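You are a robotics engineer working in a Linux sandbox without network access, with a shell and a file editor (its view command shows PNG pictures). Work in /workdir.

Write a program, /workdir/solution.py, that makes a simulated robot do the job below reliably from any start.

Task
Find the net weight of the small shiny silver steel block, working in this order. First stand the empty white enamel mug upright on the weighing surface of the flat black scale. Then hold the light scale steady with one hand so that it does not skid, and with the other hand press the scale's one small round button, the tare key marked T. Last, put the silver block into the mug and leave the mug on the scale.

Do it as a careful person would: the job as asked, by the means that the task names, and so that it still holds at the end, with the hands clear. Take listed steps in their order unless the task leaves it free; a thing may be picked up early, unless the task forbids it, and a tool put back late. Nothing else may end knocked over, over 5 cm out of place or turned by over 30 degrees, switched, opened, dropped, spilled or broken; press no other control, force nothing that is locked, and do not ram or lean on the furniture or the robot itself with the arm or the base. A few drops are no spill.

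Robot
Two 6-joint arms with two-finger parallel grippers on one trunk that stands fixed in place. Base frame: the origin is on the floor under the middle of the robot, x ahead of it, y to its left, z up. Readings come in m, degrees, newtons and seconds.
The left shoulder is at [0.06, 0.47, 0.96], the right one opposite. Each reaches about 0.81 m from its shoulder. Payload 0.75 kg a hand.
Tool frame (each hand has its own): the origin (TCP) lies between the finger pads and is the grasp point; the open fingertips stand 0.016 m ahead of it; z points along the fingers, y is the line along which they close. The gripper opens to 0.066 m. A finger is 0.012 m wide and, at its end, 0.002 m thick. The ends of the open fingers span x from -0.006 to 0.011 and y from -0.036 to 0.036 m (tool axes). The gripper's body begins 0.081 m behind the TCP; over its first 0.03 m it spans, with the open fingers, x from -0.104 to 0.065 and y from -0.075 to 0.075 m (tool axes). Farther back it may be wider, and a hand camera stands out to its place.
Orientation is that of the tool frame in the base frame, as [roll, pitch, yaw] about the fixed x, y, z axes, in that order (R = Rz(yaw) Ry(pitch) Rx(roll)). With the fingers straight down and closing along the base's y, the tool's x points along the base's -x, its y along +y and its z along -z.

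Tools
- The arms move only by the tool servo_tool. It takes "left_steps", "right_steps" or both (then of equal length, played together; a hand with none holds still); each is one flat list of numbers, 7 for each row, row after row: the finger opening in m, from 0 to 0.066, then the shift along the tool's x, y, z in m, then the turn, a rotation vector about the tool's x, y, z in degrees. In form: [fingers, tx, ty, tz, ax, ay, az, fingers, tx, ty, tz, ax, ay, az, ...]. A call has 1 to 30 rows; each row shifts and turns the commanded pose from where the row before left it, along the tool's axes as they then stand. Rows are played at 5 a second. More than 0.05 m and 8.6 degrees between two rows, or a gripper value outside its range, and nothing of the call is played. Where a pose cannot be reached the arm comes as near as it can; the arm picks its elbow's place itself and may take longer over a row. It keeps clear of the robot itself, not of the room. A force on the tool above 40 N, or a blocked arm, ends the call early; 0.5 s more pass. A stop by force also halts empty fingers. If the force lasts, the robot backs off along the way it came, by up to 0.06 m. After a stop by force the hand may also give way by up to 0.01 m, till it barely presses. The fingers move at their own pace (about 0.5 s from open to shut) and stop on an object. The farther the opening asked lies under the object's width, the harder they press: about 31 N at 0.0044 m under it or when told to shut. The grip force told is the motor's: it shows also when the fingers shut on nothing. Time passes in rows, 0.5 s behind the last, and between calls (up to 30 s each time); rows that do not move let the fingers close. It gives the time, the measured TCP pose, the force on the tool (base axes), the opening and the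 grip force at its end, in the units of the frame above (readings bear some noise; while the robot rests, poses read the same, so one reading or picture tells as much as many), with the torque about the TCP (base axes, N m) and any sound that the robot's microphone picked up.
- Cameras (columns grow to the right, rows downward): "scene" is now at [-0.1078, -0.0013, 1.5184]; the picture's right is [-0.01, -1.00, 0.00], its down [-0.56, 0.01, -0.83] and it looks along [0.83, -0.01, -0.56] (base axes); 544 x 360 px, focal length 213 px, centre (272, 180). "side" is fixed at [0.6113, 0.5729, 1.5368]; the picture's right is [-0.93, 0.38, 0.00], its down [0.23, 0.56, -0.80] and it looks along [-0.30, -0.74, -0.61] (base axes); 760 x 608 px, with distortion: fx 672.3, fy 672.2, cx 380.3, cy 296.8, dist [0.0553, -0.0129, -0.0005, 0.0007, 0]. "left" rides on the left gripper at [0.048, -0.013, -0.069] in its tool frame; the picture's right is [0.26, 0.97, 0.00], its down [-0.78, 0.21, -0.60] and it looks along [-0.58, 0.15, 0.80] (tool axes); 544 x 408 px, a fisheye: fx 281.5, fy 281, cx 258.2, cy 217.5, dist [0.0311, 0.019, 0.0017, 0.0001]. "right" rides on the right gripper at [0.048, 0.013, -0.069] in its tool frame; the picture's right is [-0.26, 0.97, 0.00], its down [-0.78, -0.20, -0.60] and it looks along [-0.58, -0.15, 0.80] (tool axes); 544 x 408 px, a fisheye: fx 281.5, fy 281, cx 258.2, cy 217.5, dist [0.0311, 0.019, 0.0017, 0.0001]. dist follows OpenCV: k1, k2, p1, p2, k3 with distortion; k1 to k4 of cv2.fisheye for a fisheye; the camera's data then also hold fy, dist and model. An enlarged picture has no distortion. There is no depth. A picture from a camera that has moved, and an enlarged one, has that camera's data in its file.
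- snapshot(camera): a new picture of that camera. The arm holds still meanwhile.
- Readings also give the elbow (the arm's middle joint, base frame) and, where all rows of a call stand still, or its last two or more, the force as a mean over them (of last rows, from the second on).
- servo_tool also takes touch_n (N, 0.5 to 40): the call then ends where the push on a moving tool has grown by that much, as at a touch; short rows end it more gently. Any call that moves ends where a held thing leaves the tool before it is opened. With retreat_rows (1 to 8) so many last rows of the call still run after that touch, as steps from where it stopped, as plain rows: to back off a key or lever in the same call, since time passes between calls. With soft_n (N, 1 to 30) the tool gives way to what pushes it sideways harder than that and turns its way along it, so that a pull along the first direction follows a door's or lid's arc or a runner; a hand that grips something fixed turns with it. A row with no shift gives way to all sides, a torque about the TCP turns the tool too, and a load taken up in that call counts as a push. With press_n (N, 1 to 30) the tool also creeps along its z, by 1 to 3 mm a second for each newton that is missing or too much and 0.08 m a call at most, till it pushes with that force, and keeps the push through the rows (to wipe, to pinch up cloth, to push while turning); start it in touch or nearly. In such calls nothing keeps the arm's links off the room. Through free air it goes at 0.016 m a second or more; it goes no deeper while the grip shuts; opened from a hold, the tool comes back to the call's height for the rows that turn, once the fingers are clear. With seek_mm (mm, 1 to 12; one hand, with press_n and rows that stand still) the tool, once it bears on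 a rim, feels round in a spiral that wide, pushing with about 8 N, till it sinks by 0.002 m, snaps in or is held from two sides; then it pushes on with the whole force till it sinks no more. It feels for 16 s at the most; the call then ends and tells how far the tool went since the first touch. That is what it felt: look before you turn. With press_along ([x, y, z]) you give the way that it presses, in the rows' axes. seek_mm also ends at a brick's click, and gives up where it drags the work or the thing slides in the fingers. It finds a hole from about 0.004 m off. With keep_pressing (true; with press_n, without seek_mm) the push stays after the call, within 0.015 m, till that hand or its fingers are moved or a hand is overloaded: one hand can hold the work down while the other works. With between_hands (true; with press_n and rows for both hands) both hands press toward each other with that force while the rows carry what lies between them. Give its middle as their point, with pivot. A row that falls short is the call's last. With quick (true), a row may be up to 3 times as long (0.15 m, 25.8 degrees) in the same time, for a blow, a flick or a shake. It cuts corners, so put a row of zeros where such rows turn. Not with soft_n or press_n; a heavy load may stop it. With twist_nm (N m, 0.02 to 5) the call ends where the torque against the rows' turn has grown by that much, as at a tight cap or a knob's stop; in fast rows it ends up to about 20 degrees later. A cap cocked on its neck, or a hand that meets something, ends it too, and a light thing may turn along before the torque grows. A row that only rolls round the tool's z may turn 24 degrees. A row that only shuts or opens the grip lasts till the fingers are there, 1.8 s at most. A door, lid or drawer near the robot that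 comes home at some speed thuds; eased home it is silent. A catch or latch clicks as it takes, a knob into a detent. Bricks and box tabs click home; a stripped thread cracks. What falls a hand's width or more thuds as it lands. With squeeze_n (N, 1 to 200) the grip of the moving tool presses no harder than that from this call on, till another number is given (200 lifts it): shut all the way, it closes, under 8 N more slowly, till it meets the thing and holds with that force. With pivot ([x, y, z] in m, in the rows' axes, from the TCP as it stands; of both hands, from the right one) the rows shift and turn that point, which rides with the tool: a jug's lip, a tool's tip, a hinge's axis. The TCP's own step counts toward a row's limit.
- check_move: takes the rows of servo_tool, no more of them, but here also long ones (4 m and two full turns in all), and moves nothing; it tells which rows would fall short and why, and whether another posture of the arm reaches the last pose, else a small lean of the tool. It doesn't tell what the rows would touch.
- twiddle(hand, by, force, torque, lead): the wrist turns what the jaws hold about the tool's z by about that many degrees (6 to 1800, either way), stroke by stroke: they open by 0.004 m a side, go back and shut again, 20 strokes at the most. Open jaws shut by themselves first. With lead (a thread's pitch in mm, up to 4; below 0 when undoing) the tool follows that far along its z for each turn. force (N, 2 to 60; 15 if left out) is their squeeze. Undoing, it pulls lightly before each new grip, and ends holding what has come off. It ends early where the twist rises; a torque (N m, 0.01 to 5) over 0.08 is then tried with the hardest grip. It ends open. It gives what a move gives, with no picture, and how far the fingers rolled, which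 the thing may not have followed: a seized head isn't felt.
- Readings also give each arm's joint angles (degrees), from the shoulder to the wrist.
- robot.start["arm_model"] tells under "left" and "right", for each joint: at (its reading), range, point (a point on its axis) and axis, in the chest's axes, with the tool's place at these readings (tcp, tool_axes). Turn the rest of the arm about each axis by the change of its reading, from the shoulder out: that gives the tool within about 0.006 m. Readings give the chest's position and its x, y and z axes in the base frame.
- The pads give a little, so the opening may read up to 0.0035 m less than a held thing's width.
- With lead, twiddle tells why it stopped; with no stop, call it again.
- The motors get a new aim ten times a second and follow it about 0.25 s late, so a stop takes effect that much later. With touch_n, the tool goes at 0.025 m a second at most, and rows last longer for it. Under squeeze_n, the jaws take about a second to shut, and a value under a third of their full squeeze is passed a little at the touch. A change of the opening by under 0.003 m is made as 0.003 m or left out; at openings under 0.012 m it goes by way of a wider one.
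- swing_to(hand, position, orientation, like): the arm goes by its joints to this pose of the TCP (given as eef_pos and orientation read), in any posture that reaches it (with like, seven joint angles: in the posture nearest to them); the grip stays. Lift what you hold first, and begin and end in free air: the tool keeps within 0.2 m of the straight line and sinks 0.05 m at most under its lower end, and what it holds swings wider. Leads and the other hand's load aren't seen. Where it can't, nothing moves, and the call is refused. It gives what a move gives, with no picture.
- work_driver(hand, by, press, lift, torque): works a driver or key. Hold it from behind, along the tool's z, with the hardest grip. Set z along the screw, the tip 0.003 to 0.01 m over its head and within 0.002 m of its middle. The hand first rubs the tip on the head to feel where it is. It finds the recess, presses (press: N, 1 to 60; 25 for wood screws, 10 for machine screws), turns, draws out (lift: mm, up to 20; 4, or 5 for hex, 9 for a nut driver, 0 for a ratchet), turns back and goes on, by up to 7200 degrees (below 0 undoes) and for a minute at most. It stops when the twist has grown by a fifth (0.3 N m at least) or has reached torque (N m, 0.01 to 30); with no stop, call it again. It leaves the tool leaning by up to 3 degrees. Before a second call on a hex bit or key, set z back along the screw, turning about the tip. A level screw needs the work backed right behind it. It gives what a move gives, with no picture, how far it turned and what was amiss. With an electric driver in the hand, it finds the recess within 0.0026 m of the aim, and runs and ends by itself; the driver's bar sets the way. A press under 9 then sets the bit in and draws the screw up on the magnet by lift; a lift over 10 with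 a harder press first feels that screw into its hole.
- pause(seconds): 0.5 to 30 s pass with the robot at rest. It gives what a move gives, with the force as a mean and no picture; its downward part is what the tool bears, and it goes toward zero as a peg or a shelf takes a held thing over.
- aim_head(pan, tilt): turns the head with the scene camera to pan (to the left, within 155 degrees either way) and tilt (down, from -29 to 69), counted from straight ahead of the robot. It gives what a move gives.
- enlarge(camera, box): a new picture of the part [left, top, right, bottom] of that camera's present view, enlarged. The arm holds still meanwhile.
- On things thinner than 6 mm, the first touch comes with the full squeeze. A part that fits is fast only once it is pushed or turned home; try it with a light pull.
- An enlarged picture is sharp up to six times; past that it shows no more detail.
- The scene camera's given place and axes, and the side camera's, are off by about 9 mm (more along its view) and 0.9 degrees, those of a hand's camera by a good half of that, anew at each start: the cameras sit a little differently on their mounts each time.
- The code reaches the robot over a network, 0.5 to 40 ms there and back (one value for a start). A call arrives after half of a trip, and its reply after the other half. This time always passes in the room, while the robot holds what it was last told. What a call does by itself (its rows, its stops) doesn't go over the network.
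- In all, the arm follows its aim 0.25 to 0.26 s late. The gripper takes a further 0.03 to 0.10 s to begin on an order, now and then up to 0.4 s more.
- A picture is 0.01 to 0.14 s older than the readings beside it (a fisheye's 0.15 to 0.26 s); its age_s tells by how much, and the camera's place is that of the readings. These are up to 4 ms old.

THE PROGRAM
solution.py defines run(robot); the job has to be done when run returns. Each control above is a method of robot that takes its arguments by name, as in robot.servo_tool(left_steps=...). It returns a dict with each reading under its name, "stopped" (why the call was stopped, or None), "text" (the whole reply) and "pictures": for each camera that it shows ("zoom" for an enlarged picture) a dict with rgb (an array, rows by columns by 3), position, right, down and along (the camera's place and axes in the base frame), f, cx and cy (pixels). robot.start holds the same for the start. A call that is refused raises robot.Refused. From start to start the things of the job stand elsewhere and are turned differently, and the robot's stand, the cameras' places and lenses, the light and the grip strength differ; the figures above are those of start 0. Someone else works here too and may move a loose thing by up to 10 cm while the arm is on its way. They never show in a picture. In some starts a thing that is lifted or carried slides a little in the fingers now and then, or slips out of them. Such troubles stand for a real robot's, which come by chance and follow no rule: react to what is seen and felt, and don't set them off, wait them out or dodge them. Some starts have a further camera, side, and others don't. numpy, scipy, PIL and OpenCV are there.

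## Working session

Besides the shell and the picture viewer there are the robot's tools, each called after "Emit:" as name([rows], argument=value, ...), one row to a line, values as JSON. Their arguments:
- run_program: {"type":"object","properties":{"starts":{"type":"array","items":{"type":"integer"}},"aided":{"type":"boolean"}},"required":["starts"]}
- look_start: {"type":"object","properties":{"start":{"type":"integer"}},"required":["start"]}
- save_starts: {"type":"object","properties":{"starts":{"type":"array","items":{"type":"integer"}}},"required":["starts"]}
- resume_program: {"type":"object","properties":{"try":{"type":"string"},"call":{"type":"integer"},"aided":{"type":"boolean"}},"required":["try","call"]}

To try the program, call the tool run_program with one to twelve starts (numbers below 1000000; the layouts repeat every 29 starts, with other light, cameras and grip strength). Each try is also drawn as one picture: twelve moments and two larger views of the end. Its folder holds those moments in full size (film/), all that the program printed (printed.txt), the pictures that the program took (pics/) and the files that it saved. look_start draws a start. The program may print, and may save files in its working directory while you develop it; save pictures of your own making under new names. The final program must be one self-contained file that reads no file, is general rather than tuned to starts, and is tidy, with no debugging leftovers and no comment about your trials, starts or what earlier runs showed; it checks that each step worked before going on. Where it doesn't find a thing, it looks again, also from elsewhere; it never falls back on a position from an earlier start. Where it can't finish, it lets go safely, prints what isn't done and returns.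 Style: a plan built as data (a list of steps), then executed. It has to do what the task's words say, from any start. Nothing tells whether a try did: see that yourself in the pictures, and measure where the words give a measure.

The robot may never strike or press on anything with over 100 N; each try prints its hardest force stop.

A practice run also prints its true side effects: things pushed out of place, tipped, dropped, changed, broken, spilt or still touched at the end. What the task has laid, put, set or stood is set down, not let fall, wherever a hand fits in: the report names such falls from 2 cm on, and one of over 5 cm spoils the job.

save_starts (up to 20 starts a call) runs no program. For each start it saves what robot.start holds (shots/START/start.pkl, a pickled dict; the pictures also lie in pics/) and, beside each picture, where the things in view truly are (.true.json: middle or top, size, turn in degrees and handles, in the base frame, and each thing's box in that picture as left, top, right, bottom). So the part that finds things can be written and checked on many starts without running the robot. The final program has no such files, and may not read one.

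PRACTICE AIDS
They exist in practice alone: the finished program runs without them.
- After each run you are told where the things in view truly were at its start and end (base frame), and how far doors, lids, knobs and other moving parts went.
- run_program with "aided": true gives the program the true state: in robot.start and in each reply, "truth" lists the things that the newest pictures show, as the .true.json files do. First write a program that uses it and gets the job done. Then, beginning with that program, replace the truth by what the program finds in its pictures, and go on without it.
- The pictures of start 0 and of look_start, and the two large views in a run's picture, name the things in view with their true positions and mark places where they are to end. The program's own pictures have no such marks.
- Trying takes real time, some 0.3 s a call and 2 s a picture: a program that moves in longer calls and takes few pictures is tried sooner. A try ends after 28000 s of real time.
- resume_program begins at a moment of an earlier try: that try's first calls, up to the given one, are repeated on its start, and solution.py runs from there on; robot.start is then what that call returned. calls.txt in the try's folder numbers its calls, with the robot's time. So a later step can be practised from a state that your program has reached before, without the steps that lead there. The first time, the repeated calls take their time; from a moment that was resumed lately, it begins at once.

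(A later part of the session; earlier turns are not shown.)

Emit:
run_program(starts=[1095,1096,1097,1098,1099,1100,1101,1102,1103,1105,1106,1107])

```text
start 1095: the program ran to its end; ended at 239 s after 177 calls; force stops 0; side effects: none; picture: runs/062_start1095/film.png
truly, at the start (base frame, m): enamel mug middle [0.396, -0.15, 0.94], turned -138.0 degrees; parts scale pan top [0.43, 0.121, 0.918], turned -88.0 degrees; parts scale middle [0.412, 0.12, 0.909], turned -88.0 degrees; parts scale tare button middle [0.328, 0.062, 0.919], slid to -0.0 (shut 0.0, open 0.002); steel spacer block middle [0.335, -0.014, 0.907], turned 53.0 degrees; finishing rag middle [0.533, 0.264, 0.902], its own corners [[0.613, 0.229, 0.901], [0.609, 0.229, 0.903], [0.46, 0.231, 0.901], [0.457, 0.234, 0.901]], 55% lying open; dial gauge plunger middle [0.55, -0.39, 1.054], slid to -0.0 (shut 0.0, open 0.03); powder coated bracket middle [0.34, 0.45, 0.917], turned 100.0 degrees
truly, at the end (base frame, m): enamel mug middle [0.445, 0.107, 0.958], turned -32.0 degrees; parts scale pan top [0.43, 0.121, 0.918], turned -88.0 degrees; parts scale middle [0.412, 0.12, 0.909], turned -88.0 degrees; parts scale tare button middle [0.328, 0.062, 0.919], slid to -0.0 (shut 0.0, open 0.002); steel spacer block middle [0.44, 0.108, 0.929], turned 137.0 degrees; powder coated bracket middle [0.34, 0.45, 0.917], turned 100.0 degrees; tinned lug on a board middle [0.4, -0.47, 0.911], turned -90.0 degrees; gummed carburetor middle [0.42, 0.55, 0.926], turned 105.0 degrees; dial gauge plunger middle [0.55, -0.39, 1.054], slid to -0.0 (shut 0.0, open 0.03); wire splice with sleeve middle [0.4, -0.65, 0.907], turned 100.0 degrees; solder spool middle [0.5, -0.502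, 0.914], turned -90.0 degrees; dial gauge stand middle [0.563, -0.39, 0.995], turned -90.0 degrees; finishing rag middle [0.533, 0.264, 0.902], its own corners [[0.613, 0.229, 0.901], [0.609, 0.229, 0.903], [0.46, 0.231, 0.901], [0.457, 0.234, 0.901]], 55% lying open; rusty coat hook middle [0.4, 0.8, 0.919], turned 110.0 degrees
truly, parts that move: parts scale tare button slides from 0 (shut) to 2 (open) mm: -0 at the start, -0 to 1 on the way, -0 at the end; dial gauge plunger slides from 0 (shut) to 30 (open) mm: -0 at the start, -0 to -0 on the way, -0 at the end; paint shaker switch turns from 0 (shut) to 50 (open) degrees: -0 at the start, -0 to -0 on the way, -0 at the end; tape drawer slides from 0 (shut) to 328 (open) mm: 0 at the start, 0 to 0 on the way, 0 at the end; paint shaker cradle turns from -40 (shut) to 40 (open) degrees: -40 at the start, -40 to -40 on the way, -40 at the end; screwdriver drawer slides from 0 (shut) to 328 (open) mm: -0 at the start, -0 to -0 on the way, -0 at the end; soldering station dial turns from 0 (shut) to 200 (open) degrees: 0 at the start, 0 to 0 on the way, 0 at the end; ultrasonic cleaner switch turns from 0 (shut) to 50 (open) degrees: -0 at the start, -0 to -0 on the way, -0 at the end
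Done; the display shows a net weight of 140 g.

start 1096: the program ran to its end; ended at 333 s after 214 calls; force stops 0; side effects: none; picture: runs/062_start1096/film.png
truly, at the start (base frame, m): enamel mug middle [0.4, -0.243, 0.94], turned -142.0 degrees; parts scale pan top [0.531, 0.067, 0.918], turned -96.0 degrees; parts scale middle [0.513, 0.069, 0.909], turned -96.0 degrees; parts scale tare button middle [0.422, 0.022, 0.919], slid to -0.0 (shut 0.0, open 0.002); steel spacer block middle [0.303, -0.13, 0.907], turned -23.0 degrees; gummed carburetor middle [0.42, 0.5, 0.926], turned 105.0 degrees; powder coated bracket middle [0.34, 0.4, 0.917], turned 100.0 degrees; dial gauge plunger middle [0.55, -0.44, 1.054], slid to -0.0 (shut 0.0, open 0.03); rusty coat hook middle [0.4, 0.75, 0.919], turned 110.0 degrees; tinned lug on a board middle [0.4, -0.52, 0.911], turned -90.0 degrees; finishing rag middle [0.533, 0.214, 0.902], its own corners [[0.613, 0.178, 0.901], [0.609, 0.178, 0.903], [0.46, 0.181, 0.901], [0.457, 0.184, 0.901]], 55% lying open; dial gauge stand middle [0.563, -0.44, 0.995], turned -90.0 degrees; soldering iron lead middle [0.624, -0.294, 0.906]
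truly, at the end (base frame, m): enamel mug middle [0.521, 0.077, 0.958], turned 135.0 degrees; parts scale pan top [0.531, 0.067, 0.918], turned -96.0 degrees; parts scale middle [0.513, 0.069, 0.909], turned -96.0 degrees; parts scale tare button middle [0.422, 0.022, 0.919], slid to -0.0 (shut 0.0, open 0.002); steel spacer block middle [0.549, 0.058, 0.942], turned 155.0 degrees; powder coated bracket middle [0.34, 0.4, 0.917], turned 100.0 degrees; gummed carburetor middle [0.42, 0.5, 0.926], turned 105.0 degrees; tinned lug on a board middle [0.4, -0.52, 0.911], turned -90.0 degrees; dial gauge plunger middle [0.55, -0.44, 1.054], slid to -0.0 (shut 0.0, open 0.03); solder spool middle [0.5, -0.553, 0.914], turned -90.0 degrees; wire splice with sleeve middle [0.4, -0.7, 0.907], turned 100.0 degrees; dial gauge stand middle [0.563, -0.44, 0.995], turned -90.0 degrees; rusty coat hook middle [0.4, 0.75, 0.919], turned 110.0 degrees
truly, parts that move: parts scale tare button slides from 0 (shut) to 2 (open) mm: -0 at the start, -0 to 1 on the way, -0 at the end; dial gauge plunger slides from 0 (shut) to 30 (open) mm: -0 at the start, -0 to -0 on the way, -0 at the end; paint shaker switch turns from 0 (shut) to 50 (open) degrees: -0 at the start, -0 to -0 on the way, -0 at the end; tape drawer slides from 0 (shut) to 328 (open) mm: 0 at the start, 0 to 0 on the way, 0 at the end; paint shaker cradle turns from -40 (shut) to 40 (open) degrees: -40 at the start, -40 to -40 on the way, -40 at the end; ultrasonic cleaner switch turns from 0 (shut) to 50 (open) degrees: -0 at the start, -0 to -0 on the way, -0 at the end; screwdriver drawer slides from 0 (shut) to 328 (open) mm: -0 at the start, -0 to -0 on the way, -0 at the end; soldering station dial turns from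 0 (shut) to 200 (open) degrees: 0 at the start, 0 to 0 on the way, 0 at the end
Trying to stand the mug on the scale: the mug is not where it was
Done; the display shows a net weight of 140 g.

start 1097: the program ran to its end; ended at 291 s after 217 calls; force stops 0; side effects: none; picture: runs/062_start1097/film.png
truly, at the start (base frame, m): enamel mug middle [0.506, -0.138, 0.94], turned -115.0 degrees; parts scale pan top [0.617, 0.098, 0.918], turned -114.0 degrees; parts scale middle [0.6, 0.105, 0.909], turned -114.0 degrees; parts scale tare button middle [0.499, 0.089, 0.919], slid to -0.0 (shut 0.0, open 0.002); steel spacer block middle [0.396, 0.096, 0.907], turned 175.0 degrees; dial gauge plunger middle [0.65, -0.29, 1.054], slid to -0.0 (shut 0.0, open 0.03); tinned lug on a board middle [0.5, -0.37, 0.911], turned -90.0 degrees
truly, at the end (base frame, m): enamel mug middle [0.611, 0.101, 0.958], turned -76.0 degrees; parts scale pan top [0.617, 0.098, 0.918], turned -114.0 degrees; parts scale middle [0.6, 0.105, 0.909], turned -114.0 degrees; parts scale tare button middle [0.499, 0.089, 0.919], slid to -0.0 (shut 0.0, open 0.002); steel spacer block middle [0.622, 0.107, 0.943], turned -29.0 degrees; powder coated bracket middle [0.44, 0.55, 0.917], turned 100.0 degrees; wire splice with sleeve middle [0.5, -0.55, 0.907], turned 100.0 degrees; tinned lug on a board middle [0.5, -0.37, 0.911], turned -90.0 degrees; gummed carburetor middle [0.52, 0.65, 0.926], turned 105.0 degrees; solder spool middle [0.6, -0.403, 0.914], turned -90.0 degrees; dial gauge plunger middle [0.65, -0.29, 1.054], slid to -0.0 (shut 0.0, open 0.03)
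truly, parts that move: parts scale tare button slides from 0 (shut) to 2 (open) mm: -0 at the start, -0 to 1.1 on the way, -0 at the end; dial gauge plunger slides from 0 (shut) to 30 (open) mm: -0 at the start, -0 to -0 on the way, -0 at the end; paint shaker switch turns from 0 (shut) to 50 (open) degrees: -0 at the start, -0 to -0 on the way, -0 at the end; screwdriver drawer slides from 0 (shut) to 328 (open) mm: -0 at the start, -0 to -0 on the way, -0 at the end; soldering station dial turns from 0 (shut) to 200 (open) degrees: 0 at the start, 0 to 0 on the way, 0 at the end; tape drawer slides from 0 (shut) to 328 (open) mm: 0 at the start, 0 to 0 on the way, 0 at the end; paint shaker cradle turns from -40 (shut) to 40 (open) degrees: -40 at the start, -40 to -40 on the way, -40 at the end; ultrasonic cleaner switch turns from 0 (shut) to 50 (open) degrees: -0 at the start, -0 to -0 on the way, -0 at the end
Trying to stand the mug on the scale: the mug is not where it was
Done; the display shows a net weight of 140 g.

start 1098: the program ran to its end; ended at 272 s after 201 calls; force stops 0; side effects: none; picture: runs/062_start1098/film.png
truly, at the start (base frame, m): enamel mug middle [0.463, -0.072, 0.94], turned -11.0 degrees; parts scale pan top [0.607, 0.127, 0.918], turned 180.0 degrees; parts scale middle [0.607, 0.145, 0.909], turned 180.0 degrees; hydraulic shop press middle [-2.13, -0.52, 0.765], turned 90.0 degrees; parts scale tare button middle [0.552, 0.231, 0.919], slid to -0.0 (shut 0.0, open 0.002); steel spacer block middle [0.418, 0.086, 0.907], turned 156.0 degrees; tinned lug on a board middle [0.45, -0.42, 0.911], turned -90.0 degrees; wire splice with sleeve middle [0.45, -0.6, 0.907], turned 100.0 degrees; dial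 gauge plunger middle [0.6, -0.34, 1.054], slid to -0.0 (shut 0.0, open 0.03); solder spool middle [0.55, -0.453, 0.914], turned -90.0 degrees; dial gauge stand middle [0.613, -0.34, 0.995], turned -90.0 degrees
truly, at the end (base frame, m): enamel mug middle [0.616, 0.114, 0.958], turned 10.0 degrees; parts scale pan top [0.607, 0.127, 0.918], turned 180.0 degrees; parts scale middle [0.607, 0.145, 0.909], turned 180.0 degrees; hydraulic shop press middle [-2.13, -0.52, 0.765], turned 90.0 degrees; parts scale tare button middle [0.553, 0.232, 0.919], slid to -0.0 (shut 0.0, open 0.002); steel spacer block middle [0.597, 0.097, 0.937], turned 145.0 degrees; powder coated bracket middle [0.39, 0.5, 0.917], turned 100.0 degrees; tinned lug on a board middle [0.45, -0.42, 0.911], turned -90.0 degrees; gummed carburetor middle [0.47, 0.6, 0.926], turned 105.0 degrees; wire splice with sleeve middle [0.45, -0.6, 0.907], turned 100.0 degrees; dial gauge plunger middle [0.6, -0.34, 1.054], slid to -0.0 (shut 0.0, open 0.03); solder spool middle [0.55, -0.453, 0.914], turned -90.0 degrees; dial gauge stand middle [0.613, -0.34, 0.995], turned -90.0 degrees; finishing rag middle [0.583, 0.314, 0.902], its own corners [[0.663, 0.278, 0.901], [0.659, 0.278, 0.903], [0.51, 0.281, 0.901], [0.507, 0.284, 0.901]], 55% lying open
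truly, parts that move: parts scale tare button slides from 0 (shut) to 2 (open) mm: -0 at the start, -0 to 2 on the way, -0 at the end; dial gauge plunger slides from 0 (shut) to 30 (open) mm: -0 at the start, -0 to -0 on the way, -0 at the end; paint shaker switch turns from 0 (shut) to 50 (open) degrees: -0 at the start, -0 to -0 on the way, -0 at the end; screwdriver drawer slides from 0 (shut) to 328 (open) mm: -0 at the start, -0 to -0 on the way, -0 at the end; soldering station dial turns from 0 (shut) to 200 (open) degrees: 0 at the start, 0 to 0 on the way, 0 at the end; tape drawer slides from 0 (shut) to 328 (open) mm: 0 at the start, 0 to 0 on the way, 0 at the end; ultrasonic cleaner switch turns from 0 (shut) to 50 (open) degrees: -0 at the start, -0 to -0 on the way, -0 at the end; paint shaker cradle turns from -40 (shut) to 40 (open) degrees: -40 at the start, -40 to -40 on the way, -40 at the end
Done; the display shows a net weight of 140 g.

start 1099: the program ran to its end; ended at 220 s after 157 calls; force stops 0; side effects: none; picture: runs/062_start1099/film.png
truly, at the start (base frame, m): enamel mug middle [0.384, -0.085, 0.94], turned -14.0 degrees; parts scale pan top [0.496, 0.105, 0.918], turned 86.0 degrees; parts scale middle [0.514, 0.103, 0.909], turned 86.0 degrees; hydraulic shop press middle [-2.18, -0.521, 0.765], turned 90.0 degrees; parts scale tare button middle [0.604, 0.152, 0.919], slid to -0.0 (shut 0.0, open 0.002); steel spacer block middle [0.315, 0.171, 0.907], turned -144.0 degrees; finishing rag middle [0.533, 0.314, 0.902], its own corners [[0.613, 0.279, 0.901], [0.609, 0.279, 0.903], [0.46, 0.281, 0.901], [0.457, 0.284, 0.901]], 55% lying open; dial gauge plunger middle [0.55, -0.34, 1.054],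 slid to -0.0 (shut 0.0, open 0.03); powder coated bracket middle [0.34, 0.5, 0.917], turned 100.0 degrees; tinned lug on a board middle [0.4, -0.42, 0.911], turned -90.0 degrees; dial gauge stand middle [0.563, -0.34, 0.995], turned -90.0 degrees; tape drawer middle [0.476, 0.253, 0.765], slid to 0.0 (shut 0.0, open 0.328); soldering iron lead middle [0.624, -0.194, 0.906]; paint shaker switch middle [0.654, 0.06, 0.929], turned to -0.0 degrees (shut 0.0, open 50.0)
truly, at the end (base frame, m): enamel mug middle [0.488, 0.084, 0.958], turned -40.0 degrees; parts scale pan top [0.496, 0.105, 0.918], turned 86.0 degrees; parts scale middle [0.514, 0.103, 0.909], turned 86.0 degrees; hydraulic shop press middle [-2.18, -0.521, 0.765], turned 90.0 degrees; parts scale tare button middle [0.604, 0.152, 0.919], slid to -0.0 (shut 0.0, open 0.002); steel spacer block middle [0.474, 0.085, 0.942], turned -86.0 degrees; powder coated bracket middle [0.34, 0.5, 0.917], turned 100.0 degrees; tinned lug on a board middle [0.4, -0.42, 0.911], turned -90.0 degrees; gummed carburetor middle [0.42, 0.6, 0.926], turned 105.0 degrees; wire splice with sleeve middle [0.4, -0.6, 0.907], turned 100.0 degrees; dial gauge plunger middle [0.55, -0.34, 1.054], slid to -0.0 (shut 0.0, open 0.03); solder spool middle [0.5, -0.452, 0.914], turned -90.0 degrees; dial gauge stand middle [0.563, -0.34, 0.995], turned -90.0 degrees; finishing rag middle [0.533, 0.314, 0.902], its own corners [[0.613, 0.279, 0.901], [0.609, 0.279, 0.903], [0.46, 0.281, 0.901], [0.457, 0.284, 0.901]], 55% lying open
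truly, parts that move: parts scale tare button slides from 0 (shut) to 2 (open) mm: -0 at the start, -0 to 1.3 on the way, -0 at the end; dial gauge plunger slides from 0 (shut) to 30 (open) mm: -0 at the start, -0 to -0 on the way, -0 at the end; tape drawer slides from 0 (shut) to 328 (open) mm: 0 at the start, 0 to 0 on the way, 0 at the end; paint shaker switch turns from 0 (shut) to 50 (open) degrees: -0 at the start, -0 to -0 on the way, -0 at the end; paint shaker cradle turns from -40 (shut) to 40 (open) degrees: -40 at the start, -40 to -40 on the way, -40 at the end; ultrasonic cleaner switch turns from 0 (shut) to 50 (open) degrees: -0 at the start, -0 to -0 on the way, -0 at the end; screwdriver drawer slides from 0 (shut) to 328 (open) mm: -0 at the start, -0 to -0 on the way, -0 at the end; soldering station dial turns from 0 (shut) to 200 (open) degrees: 0 at the start, 0 to 0 on the way, 0 at the end
Done; the display shows a net weight of 140 g.

start 1100: the program ran to its end; ended at 252 s after 181 calls; force stops 0; side effects: none; picture: runs/062_start1100/film.png
truly, at the start (base frame, m): enamel mug middle [0.391, -0.147, 0.94], turned 148.0 degrees; parts scale pan top [0.472, 0.091, 0.918], turned 67.0 degrees; parts scale middle [0.489, 0.084, 0.909], turned 67.0 degrees; hydraulic shop press middle [-2.18, -0.571, 0.765], turned 90.0 degrees; parts scale tare button middle [0.59, 0.101, 0.919], slid to -0.0 (shut 0.0, open 0.002); steel spacer block middle [0.324, 0.03, 0.907], turned 83.0 degrees; dial gauge plunger middle [0.55, -0.39, 1.054], slid to -0.0 (shut 0.0, open 0.03); finishing rag middle [0.533, 0.264, 0.902], its own corners [[0.613, 0.229, 0.901], [0.609, 0.229, 0.903], [0.46, 0.231, 0.901], [0.457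, 0.234, 0.901]], 55% lying open; powder coated bracket middle [0.34, 0.45, 0.917], turned 100.0 degrees
truly, at the end (base frame, m): enamel mug middle [0.446, 0.088, 0.958], turned -171.0 degrees; parts scale pan top [0.472, 0.091, 0.918], turned 67.0 degrees; parts scale middle [0.489, 0.084, 0.909], turned 67.0 degrees; hydraulic shop press middle [-2.18, -0.571, 0.765], turned 90.0 degrees; parts scale tare button middle [0.59, 0.101, 0.919], slid to -0.0 (shut 0.0, open 0.002); steel spacer block middle [0.469, 0.082, 0.929], turned 133.0 degrees; powder coated bracket middle [0.34, 0.45, 0.917], turned 100.0 degrees; tinned lug on a board middle [0.4, -0.47, 0.911], turned -90.0 degrees; gummed carburetor middle [0.42, 0.55, 0.926], turned 105.0 degrees; dial gauge plunger middle [0.55, -0.39, 1.054], slid to -0.0 (shut 0.0, open 0.03); wire splice with sleeve middle [0.4, -0.65, 0.907], turned 100.0 degrees; solder spool middle [0.5, -0.502, 0.914], turned -90.0 degrees; dial gauge stand middle [0.563, -0.39, 0.995], turned -90.0 degrees; finishing rag middle [0.533, 0.264, 0.902], its own corners [[0.613, 0.229, 0.901], [0.609, 0.229, 0.903], [0.46, 0.231, 0.901], [0.457, 0.234, 0.901]], 55% lying open; rusty coat hook middle [0.4, 0.8, 0.919], turned 110.0 degrees
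truly, parts that move: parts scale tare button slides from 0 (shut) to 2 (open) mm: -0 at the start, -0 to 2 on the way, -0 at the end; dial gauge plunger slides from 0 (shut) to 30 (open) mm: -0 at the start, -0 to -0 on the way, -0 at the end; paint shaker switch turns from 0 (shut) to 50 (open) degrees: -0 at the start, -0 to -0 on the way, -0 at the end; paint shaker cradle turns from -40 (shut) to 40 (open) degrees: -40 at the start, -40 to -40 on the way, -40 at the end; screwdriver drawer slides from 0 (shut) to 328 (open) mm: -0 at the start, -0 to -0 on the way, -0 at the end; soldering station dial turns from 0 (shut) to 200 (open) degrees: 0 at the start, 0 to 0 on the way, 0 at the end; tape drawer slides from 0 (shut) to 328 (open) mm: 0 at the start, 0 to 0 on the way, 0 at the end; ultrasonic cleaner switch turns from 0 (shut) to 50 (open) degrees: -0 at the start, -0 to -0 on the way, -0 at the end
Trying to stand the mug on the scale: the mug is not where it was
Done; the display shows a net weight of 140 g.

start 1101: the program ran to its end; ended at 253 s after 184 calls; force stops 0; side effects: none; picture: runs/062_start1101/film.png
truly, at the start (base frame, m): enamel mug middle [0.359, -0.006, 0.94], turned -103.0 degrees; parts scale pan top [0.538, 0.29, 0.918], turned 2.0 degrees; parts scale middle [0.539, 0.272, 0.909], turned 2.0 degrees; hydraulic shop press middle [-2.18, -0.37, 0.765], turned 90.0 degrees; parts scale tare button middle [0.598, 0.188, 0.919], slid to -0.0 (shut 0.0, open 0.002); steel spacer block middle [0.333, 0.326, 0.907], turned 22.0 degrees; wire splice with sleeve middle [0.4, -0.45, 0.907], turned 100.0 degrees; tinned lug on a board middle [0.4, -0.27, 0.911], turned -90.0 degrees; tapper crank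 middle [0.46, -0.769, 1.151], turned to 0.0 degrees (shut 0.0, open 4320.0); solder spool middle [0.5, -0.303, 0.914], turned -90.0 degrees; dial gauge plunger middle [0.55, -0.19, 1.054], slid to -0.0 (shut 0.0, open 0.03); finishing rag middle [0.533, 0.464, 0.902], its own corners [[0.613, 0.428, 0.901], [0.609, 0.428, 0.903], [0.46, 0.431, 0.901], [0.457, 0.434, 0.901]], 55% lying open; marker drawer middle [0.476, -0.548, 0.765], slid to 0.0 (shut 0.0, open 0.328); powder coated bracket middle [0.34, 0.65, 0.917], turned 100.0 degrees; dial gauge stand middle [0.563, -0.19, 0.995], turned -90.0 degrees
truly, at the end (base frame, m): enamel mug middle [0.527, 0.264, 0.958], turned -126.0 degrees; parts scale pan top [0.54, 0.257, 0.918], turned 2.0 degrees; parts scale middle [0.54, 0.239, 0.909], turned 2.0 degrees; hydraulic shop press middle [-2.18, -0.37, 0.765], turned 90.0 degrees; parts scale tare button middle [0.598, 0.154, 0.919], slid to -0.0 (shut 0.0, open 0.002); steel spacer block middle [0.536, 0.268, 0.929], turned 23.0 degrees; wire splice with sleeve middle [0.4, -0.45, 0.907], turned 100.0 degrees; powder coated bracket middle [0.34, 0.65, 0.917], turned 100.0 degrees; tapper spindle middle [0.46, -0.71, 1.06], slid to 0.0 (shut 0.0, open 0.012); tinned lug on a board middle [0.4, -0.27, 0.911], turned -90.0 degrees; tapper crank middle [0.46, -0.769, 1.151], turned to 0.0 degrees (shut 0.0, open 4320.0); finishing rag middle [0.533, 0.464, 0.902], its own corners [[0.613, 0.428, 0.901], [0.609, 0.428, 0.903], [0.46, 0.431, 0.901], [0.457, 0.434, 0.901]], 55% lying open; gummed carburetor middle [0.42, 0.75, 0.926], turned 105.0 degrees; solder spool middle [0.5, -0.303, 0.914], turned -90.0 degrees; dial gauge plunger middle [0.55, -0.19, 1.054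], slid to -0.0 (shut 0.0, open 0.03)
truly, parts that move: parts scale tare button slides from 0 (shut) to 2 (open) mm: -0 at the start, -0 to 1.2 on the way, -0 at the end; tapper crank turns from 0 (shut) to 4320 (open) degrees: 0 at the start, 0 to 0 on the way, 0 at the end; dial gauge plunger slides from 0 (shut) to 30 (open) mm: -0 at the start, -0 to -0 on the way, -0 at the end; marker drawer slides from 0 (shut) to 328 (open) mm: 0 at the start, 0 to 0 on the way, 0 at the end; tapper spindle slides from 0 (shut) to 12 (open) mm: 0 at the start, 0 to 0 on the way, 0 at the end; paint shaker switch turns from 0 (shut) to 50 (open) degrees: -0 at the start, -0 to -0 on the way, -0 at the end; paint shaker cradle turns from -40 (shut) to 40 (open) degrees: -40 at the start, -40 to -40 on the way, -40 at the end; ultrasonic cleaner switch turns from 0 (shut) to 50 (open) degrees: -0 at the start, -0 to -0 on the way, -0 at the end
Done; the display shows a net weight of 140 g.

start 1102: the program ran to its end; ended at 307 s after 216 calls; force stops 0; side effects: none; picture: runs/062_start1102/film.png
truly, at the start (base frame, m): enamel mug middle [0.449, -0.153, 0.94], turned -136.0 degrees; parts scale pan top [0.533, 0.12, 0.918], turned -103.0 degrees; parts scale middle [0.515, 0.124, 0.909], turned -103.0 degrees; hydraulic shop press middle [-2.13, -0.52, 0.765], turned 90.0 degrees; parts scale tare button middle [0.419, 0.09, 0.919], slid to -0.0 (shut 0.0, open 0.002); steel spacer block middle [0.351, 0.02, 0.907], turned -100.0 degrees; dial gauge plunger middle [0.6, -0.34, 1.054], slid to -0.0 (shut 0.0, open 0.03); tinned lug on a board middle [0.45, -0.42, 0.911], turned -90.0 degrees
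truly, at the end (base frame, m): enamel mug middle [0.536, 0.117, 0.958], turned -70.0 degrees; parts scale pan top [0.533, 0.12, 0.918], turned -103.0 degrees; parts scale middle [0.515, 0.124, 0.909], turned -103.0 degrees; hydraulic shop press middle [-2.13, -0.52, 0.765], turned 90.0 degrees; parts scale tare button middle [0.419, 0.09, 0.919], slid to -0.0 (shut 0.0, open 0.002); steel spacer block middle [0.538, 0.116, 0.943], turned 127.0 degrees; powder coated bracket middle [0.39, 0.5, 0.917], turned 100.0 degrees; tinned lug on a board middle [0.45, -0.42, 0.911], turned -90.0 degrees; gummed carburetor middle [0.47, 0.6, 0.926], turned 105.0 degrees; wire splice with sleeve middle [0.45, -0.6, 0.907], turned 100.0 degrees; dial gauge plunger middle [0.6, -0.34, 1.054], slid to -0.0 (shut 0.0, open 0.03); solder spool middle [0.55, -0.453, 0.914], turned -90.0 degrees; dial gauge stand middle [0.613, -0.34, 0.995], turned -90.0 degrees; finishing rag middle [0.583, 0.314, 0.902], its own corners [[0.663, 0.278, 0.901], [0.659, 0.278, 0.903], [0.51, 0.281, 0.901], [0.507, 0.284, 0.901]], 55% lying open
truly, parts that move: parts scale tare button slides from 0 (shut) to 2 (open) mm: -0 at the start, -0 to 1.5 on the way, -0 at the end; dial gauge plunger slides from 0 (shut) to 30 (open) mm: -0 at the start, -0 to -0 on the way, -0 at the end; paint shaker switch turns from 0 (shut) to 50 (open) degrees: -0 at the start, -0 to -0 on the way, -0 at the end; tape drawer slides from 0 (shut) to 328 (open) mm: 0 at the start, 0 to 0 on the way, 0 at the end; paint shaker cradle turns from -40 (shut) to 40 (open) degrees: -40 at the start, -40 to -40 on the way, -40 at the end; screwdriver drawer slides from 0 (shut) to 328 (open) mm: -0 at the start, -0 to -0 on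 the way, -0 at the end; soldering station dial turns from 0 (shut) to 200 (open) degrees: 0 at the start, 0 to 0 on the way, 0 at the end; ultrasonic cleaner switch turns from 0 (shut) to 50 (open) degrees: -0 at the start, -0 to -0 on the way, -0 at the end
Trying to stand the mug on the scale: the mug is not where it was
Trying to put the block into the mug: the left arm was stopped: stopped in row 5 (left hand): the held thing left the tool; the commanded pose is now the measured one
Done; the display shows a net weight of 140 g.

start 1103: the program ran to its end; ended at 221 s after 155 calls; force stops 0; side effects: none; picture: runs/062_start1103/film.png
truly, at the start (base frame, m): enamel mug middle [0.344, -0.073, 0.94], turned -110.0 degrees; parts scale pan top [0.528, 0.196, 0.918], turned -25.0 degrees; parts scale middle [0.52, 0.18, 0.909], turned -25.0 degrees; hydraulic shop press middle [-2.18, -0.47, 0.765], turned 90.0 degrees; parts scale tare button middle [0.534, 0.079, 0.919], slid to -0.0 (shut 0.0, open 0.002); steel spacer block middle [0.356, 0.212, 0.907], turned -150.0 degrees; wire splice with sleeve middle [0.4, -0.55, 0.907], turned 100.0 degrees; tinned lug on a board middle [0.4, -0.37, 0.911], turned -90.0 degrees; dial gauge plunger middle [0.55, -0.29, 1.054], slid to -0.0 (shut 0.0, open 0.03); solder spool middle [0.5, -0.403, 0.914], turned -90.0 degrees; dial gauge stand middle [0.563, -0.29, 0.995], turned -90.0 degrees; tapper spindle middle [0.46, -0.81, 1.06], slid to 0.0 (shut 0.0, open 0.012); finishing rag middle [0.533, 0.364, 0.902], its own corners [[0.613, 0.328, 0.901], [0.609, 0.328, 0.903], [0.46, 0.331, 0.901], [0.457, 0.334, 0.901]], 55% lying open; tapper crank middle [0.46, -0.869, 1.151],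 turned to 0.0 degrees (shut 0.0, open 4320.0); paint shaker switch middle [0.654, 0.11, 0.929], turned to -0.0 degrees (shut 0.0, open 50.0); powder coated bracket middle [0.34, 0.55, 0.917], turned 100.0 degrees
truly, at the end (base frame, m): enamel mug middle [0.539, 0.21, 0.958], turned -27.0 degrees; parts scale pan top [0.528, 0.196, 0.918], turned -25.0 degrees; parts scale middle [0.52, 0.179, 0.909], turned -25.0 degrees; hydraulic shop press middle [-2.18, -0.47, 0.765], turned 90.0 degrees; parts scale tare button middle [0.534, 0.078, 0.919], slid to -0.0 (shut 0.0, open 0.002); steel spacer block middle [0.534, 0.214, 0.929], turned -18.0 degrees; powder coated bracket middle [0.34, 0.55, 0.917], turned 100.0 degrees; wire splice with sleeve middle [0.4, -0.55, 0.907], turned 100.0 degrees; tinned lug on a board middle [0.4, -0.37, 0.911], turned -90.0 degrees; gummed carburetor middle [0.42, 0.65, 0.926], turned 105.0 degrees; solder spool middle [0.5, -0.403, 0.914], turned -90.0 degrees; dial gauge plunger middle [0.55, -0.29, 1.054], slid to -0.0 (shut 0.0, open 0.03); finishing rag middle [0.532, 0.363, 0.902], its own corners [[0.613, 0.328, 0.901], [0.609, 0.329, 0.903], [0.452, 0.333, 0.902], [0.457, 0.331, 0.901]], 55% lying open; tapper spindle middle [0.46, -0.81, 1.06], slid to 0.0 (shut 0.0, open 0.012); dial gauge stand middle [0.563, -0.29, 0.995], turned -90.0 degrees
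truly, parts that move: parts scale tare button slides from 0 (shut) to 2 (open) mm: -0 at the start, -0 to 2 on the way, -0 at the end; dial gauge plunger slides from 0 (shut) to 30 (open) mm: -0 at the start, -0 to -0 on the way, -0 at the end; tapper spindle slides from 0 (shut) to 12 (open) mm: 0 at the start, 0 to 0 on the way, 0 at the end; tapper crank turns from 0 (shut) to 4320 (open) degrees: 0 at the start, 0 to 0 on the way, 0 at the end; paint shaker switch turns from 0 (shut) to 50 (open) degrees: -0 at the start, -0 to -0 on the way, -0 at the end; paint shaker cradle turns from -40 (shut) to 40 (open) degrees: -40 at the start, -40 to -40 on the way, -40 at the end; ultrasonic cleaner switch turns from 0 (shut) to 50 (open) degrees: -0 at the start, -0 to -0 on the way, -0 at the end; tape drawer slides from 0 (shut) to 328 (open) mm: 0 at the start, 0 to 0 on the way, 0 at the end
Done; the display shows a net weight of 140 g.

start 1105: the program ran to its end; ended at 244 s after 159 calls; force stops 1, the hardest at 40 N; side effects: none; picture: runs/062_start1105/film.png
truly, at the start (base frame, m): enamel mug middle [0.408, -0.115, 0.94], turned 177.0 degrees; parts scale pan top [0.493, 0.07, 0.918], turned 134.0 degrees; parts scale middle [0.506, 0.082, 0.909], turned 134.0 degrees; parts scale tare button middle [0.529, 0.182, 0.919], slid to -0.0 (shut 0.0, open 0.002); steel spacer block middle [0.332, -0.003, 0.907], turned 16.0 degrees; finishing rag middle [0.533, 0.264, 0.902], its own corners [[0.613, 0.229, 0.901], [0.609, 0.229, 0.903], [0.46, 0.231, 0.901], [0.457, 0.234, 0.901]], 55% lying open; dial gauge plunger middle [0.55, -0.39, 1.054], slid to -0.0 (shut 0.0, open 0.03); powder coated bracket middle [0.34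, 0.45, 0.917], turned 100.0 degrees
truly, at the end (base frame, m): enamel mug middle [0.479, 0.05, 0.958], turned -128.0 degrees; parts scale pan top [0.493, 0.071, 0.918], turned 134.0 degrees; parts scale middle [0.506, 0.083, 0.909], turned 134.0 degrees; hydraulic shop press middle [-2.18, -0.571, 0.765], turned 90.0 degrees; parts scale tare button middle [0.53, 0.182, 0.919], slid to -0.0 (shut 0.0, open 0.002); steel spacer block middle [0.507, 0.068, 0.942], turned -169.0 degrees; powder coated bracket middle [0.34, 0.45, 0.917], turned 100.0 degrees; tinned lug on a board middle [0.4, -0.47, 0.911], turned -90.0 degrees; gummed carburetor middle [0.42, 0.55, 0.926], turned 105.0 degrees; dial gauge plunger middle [0.55, -0.39, 1.054], slid to -0.0 (shut 0.0, open 0.03); wire splice with sleeve middle [0.4, -0.65, 0.907], turned 100.0 degrees; solder spool middle [0.5, -0.502, 0.914], turned -90.0 degrees; dial gauge stand middle [0.563, -0.39, 0.995], turned -90.0 degrees; finishing rag middle [0.533, 0.264, 0.902], its own corners [[0.613, 0.229, 0.901], [0.609, 0.229, 0.903], [0.46, 0.231, 0.901], [0.457, 0.234, 0.901]], 55% lying open; rusty coat hook middle [0.4, 0.8, 0.919], turned 110.0 degrees
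truly, parts that move: parts scale tare button slides from 0 (shut) to 2 (open) mm: -0 at the start, -0 to 1.6 on the way, -0 at the end; dial gauge plunger slides from 0 (shut) to 30 (open) mm: -0 at the start, -0 to -0 on the way, -0 at the end; paint shaker switch turns from 0 (shut) to 50 (open) degrees: -0 at the start, -0 to -0 on the way, -0 at the end; paint shaker cradle turns from -40 (shut) to 40 (open) degrees: -40 at the start, -40 to -40 on the way, -40 at the end; tape drawer slides from 0 (shut) to 328 (open) mm: 0 at the start, 0 to 0 on the way, 0 at the end; screwdriver drawer slides from 0 (shut) to 328 (open) mm: -0 at the start, -0 to -0 on the way, -0 at the end; soldering station dial turns from 0 (shut) to 200 (open) degrees: 0 at the start, 0 to 0 on the way, 0 at the end; ultrasonic cleaner switch turns from 0 (shut) to 50 (open) degrees: -0 at the start, -0 to -0 on the way, -0 at the end
Done; the display shows a net weight of 140 g.

start 1106: the program ran to its end; ended at 280 s after 200 calls; force stops 0; side effects: none; picture: runs/062_start1106/film.png
truly, at the start (base frame, m): enamel mug middle [0.407, -0.09, 0.94], turned 138.0 degrees; parts scale pan top [0.472, 0.112, 0.918], turned -173.0 degrees; parts scale middle [0.47, 0.13, 0.909], turned -173.0 degrees; hydraulic shop press middle [-2.18, -0.52, 0.765], turned 90.0 degrees; parts scale tare button middle [0.405, 0.209, 0.919], slid to -0.0 (shut 0.0, open 0.002); steel spacer block middle [0.339, 0.158, 0.907], turned 97.0 degrees; tinned lug on a board middle [0.4, -0.42, 0.911], turned -90.0 degrees; wire splice with sleeve middle [0.4, -0.6, 0.907], turned 100.0 degrees; dial gauge plunger middle [0.55, -0.34, 1.054], slid to -0.0 (shut 0.0,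 open 0.03); solder spool middle [0.5, -0.453, 0.914], turned -90.0 degrees; dial gauge stand middle [0.563, -0.34, 0.995], turned -90.0 degrees; finishing rag middle [0.533, 0.314, 0.902], its own corners [[0.613, 0.278, 0.901], [0.609, 0.278, 0.903], [0.46, 0.281, 0.901], [0.457, 0.284, 0.901]], 55% lying open; tapper spindle middle [0.46, -0.86, 1.06], slid to 0.0 (shut 0.0, open 0.012)
truly, at the end (base frame, m): enamel mug middle [0.462, 0.11, 0.958], turned -149.0 degrees; parts scale pan top [0.473, 0.113, 0.918], turned -173.0 degrees; parts scale middle [0.471, 0.131, 0.909], turned -173.0 degrees; hydraulic shop press middle [-2.18, -0.52, 0.765], turned 90.0 degrees; parts scale tare button middle [0.406, 0.21, 0.919], slid to -0.0 (shut 0.0, open 0.002); steel spacer block middle [0.489, 0.115, 0.937], turned 172.0 degrees; powder coated bracket middle [0.34, 0.5, 0.917], turned 100.0 degrees; tinned lug on a board middle [0.4, -0.42, 0.911], turned -90.0 degrees; gummed carburetor middle [0.42, 0.6, 0.926], turned 105.0 degrees; wire splice with sleeve middle [0.4, -0.6, 0.907], turned 100.0 degrees; dial gauge plunger middle [0.55, -0.34, 1.054], slid to -0.0 (shut 0.0, open 0.03); solder spool middle [0.5, -0.453, 0.914], turned -90.0 degrees; dial gauge stand middle [0.563, -0.34, 0.995], turned -90.0 degrees; finishing rag middle [0.533, 0.314, 0.902], its own corners [[0.613, 0.278, 0.901], [0.609, 0.278, 0.903], [0.46, 0.281, 0.901], [0.457, 0.284, 0.901]], 55% lying open
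truly, parts that move: parts scale tare button slides from 0 (shut) to 2 (open) mm: -0 at the start, -0 to 1.6 on the way, -0 at the end; dial gauge plunger slides from 0 (shut) to 30 (open) mm: -0 at the start, -0 to -0 on the way, -0 at the end; tapper spindle slides from 0 (shut) to 12 (open) mm: 0 at the start, 0 to 0 on the way, 0 at the end; paint shaker switch turns from 0 (shut) to 50 (open) degrees: -0 at the start, -0 to -0 on the way, -0 at the end; paint shaker cradle turns from -40 (shut) to 40 (open) degrees: -40 at the start, -40 to -40 on the way, -40 at the end; tape drawer slides from 0 (shut) to 328 (open) mm: 0 at the start, 0 to 0 on the way, 0 at the end; screwdriver drawer slides from 0 (shut) to 328 (open) mm: -0 at the start, -0 to -0 on the way, -0 at the end; soldering station dial turns from 0 (shut) to 200 (open) degrees: 0 at the start, 0 to 0 on the way, 0 at the end
Trying to put the block into the mug: the left arm was stopped: stopped in row 6 (left hand): the held thing left the tool; the commanded pose is now the measured one
Done; the display shows a net weight of 140 g.

start 1107: the program ran to its end; ended at 292 s after 201 calls; force stops 0; side effects: none; picture: runs/062_start1107/film.png
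truly, at the start (base frame, m): enamel mug middle [0.436, 0.097, 0.94], turned 95.0 degrees; parts scale pan top [0.549, 0.311, 0.918], turned -3.0 degrees; parts scale middle [0.548, 0.293, 0.909], turned -3.0 degrees; hydraulic shop press middle [-2.18, -0.37, 0.765], turned 90.0 degrees; parts scale tare button middle [0.598, 0.204, 0.919], slid to -0.0 (shut 0.0, open 0.002); steel spacer block middle [0.311, 0.262, 0.907], turned 94.0 degrees; wire splice with sleeve middle [0.4, -0.45, 0.907], turned 100.0 degrees; tapper spindle middle [0.46, -0.71, 1.06], slid to 0.0 (shut 0.0, open 0.012); tinned lug on a board middle [0.4, -0.27, 0.911], turned -90.0 degrees; tapper crank middle [0.46, -0.769, 1.151], turned to 0.0 degrees (shut 0.0, open 4320.0); solder spool middle [0.5, -0.303, 0.914], turned -90.0 degrees; dial gauge plunger middle [0.55, -0.19, 1.054], slid to -0.0 (shut 0.0, open 0.03); finishing rag middle [0.533, 0.464, 0.902], its own corners [[0.613, 0.428, 0.901], [0.609, 0.428, 0.903], [0.46, 0.431, 0.901], [0.457, 0.434, 0.901]], 55% lying open; powder coated bracket middle [0.34, 0.65, 0.917], turned 100.0 degrees; marker drawer middle [0.476, -0.548, 0.765], slid to 0.0 (shut 0.0, open 0.328); dial gauge stand middle [0.563, -0.19, 0.995], turned -90.0 degrees
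truly, at the end (base frame, m): enamel mug middle [0.533, 0.298, 0.958], turned 113.0 degrees; parts scale pan top [0.546, 0.271, 0.918], turned -3.0 degrees; parts scale middle [0.545, 0.253, 0.909], turned -3.0 degrees; hydraulic shop press middle [-2.18, -0.37, 0.765], turned 90.0 degrees; parts scale tare button middle [0.596, 0.164, 0.919], slid to -0.0 (shut 0.0, open 0.002); steel spacer block middle [0.546, 0.274, 0.929], turned 140.0 degrees; wire splice with sleeve middle [0.4, -0.45, 0.907], turned 100.0 degrees; powder coated bracket middle [0.34, 0.65, 0.917], turned 100.0 degrees; tapper spindle middle [0.46, -0.71, 1.06], slid to 0.0 (shut 0.0, open 0.012); tinned lug on a board middle [0.4, -0.27, 0.911], turned -90.0 degrees; tapper crank middle [0.46, -0.769, 1.151], turned to 0.0 degrees (shut 0.0, open 4320.0); finishing rag middle [0.532, 0.463, 0.902], its own corners [[0.613, 0.428, 0.901], [0.609, 0.429, 0.903], [0.452, 0.433, 0.902], [0.457, 0.431, 0.901]], 55% lying open; gummed carburetor middle [0.42, 0.75, 0.926], turned 105.0 degrees; solder spool middle [0.5, -0.303, 0.914], turned -90.0 degrees; dial gauge plunger middle [0.55, -0.19, 1.054], slid to -0.0 (shut 0.0, open 0.03)
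truly, parts that move: parts scale tare button slides from 0 (shut) to 2 (open) mm: -0 at the start, -0 to 2 on the way, -0 at the end; tapper spindle slides from 0 (shut) to 12 (open) mm: 0 at the start, 0 to 0 on the way, 0 at the end; tapper crank turns from 0 (shut) to 4320 (open) degrees: 0 at the start, 0 to 0 on the way, 0 at the end; dial gauge plunger slides from 0 (shut) to 30 (open) mm: -0 at the start, -0 to -0 on the way, -0 at the end; marker drawer slides from 0 (shut) to 328 (open) mm: 0 at the start, 0 to 0 on the way, 0 at the end; paint shaker switch turns from 0 (shut) to 50 (open) degrees: -0 at the start, -0 to -0 on the way, -0 at the end; paint shaker cradle turns from -40 (shut) to 40 (open) degrees: -40 at the start, -40 to -40 on the way, -40 at the end; ultrasonic cleaner switch turns from 0 (shut) to 50 (open) degrees: -0 at the start, -0 to -0 on the way, -0 at the end
Trying to put the block into the mug: the block is not where it was
Done; the display shows a net weight of 140 g.
```

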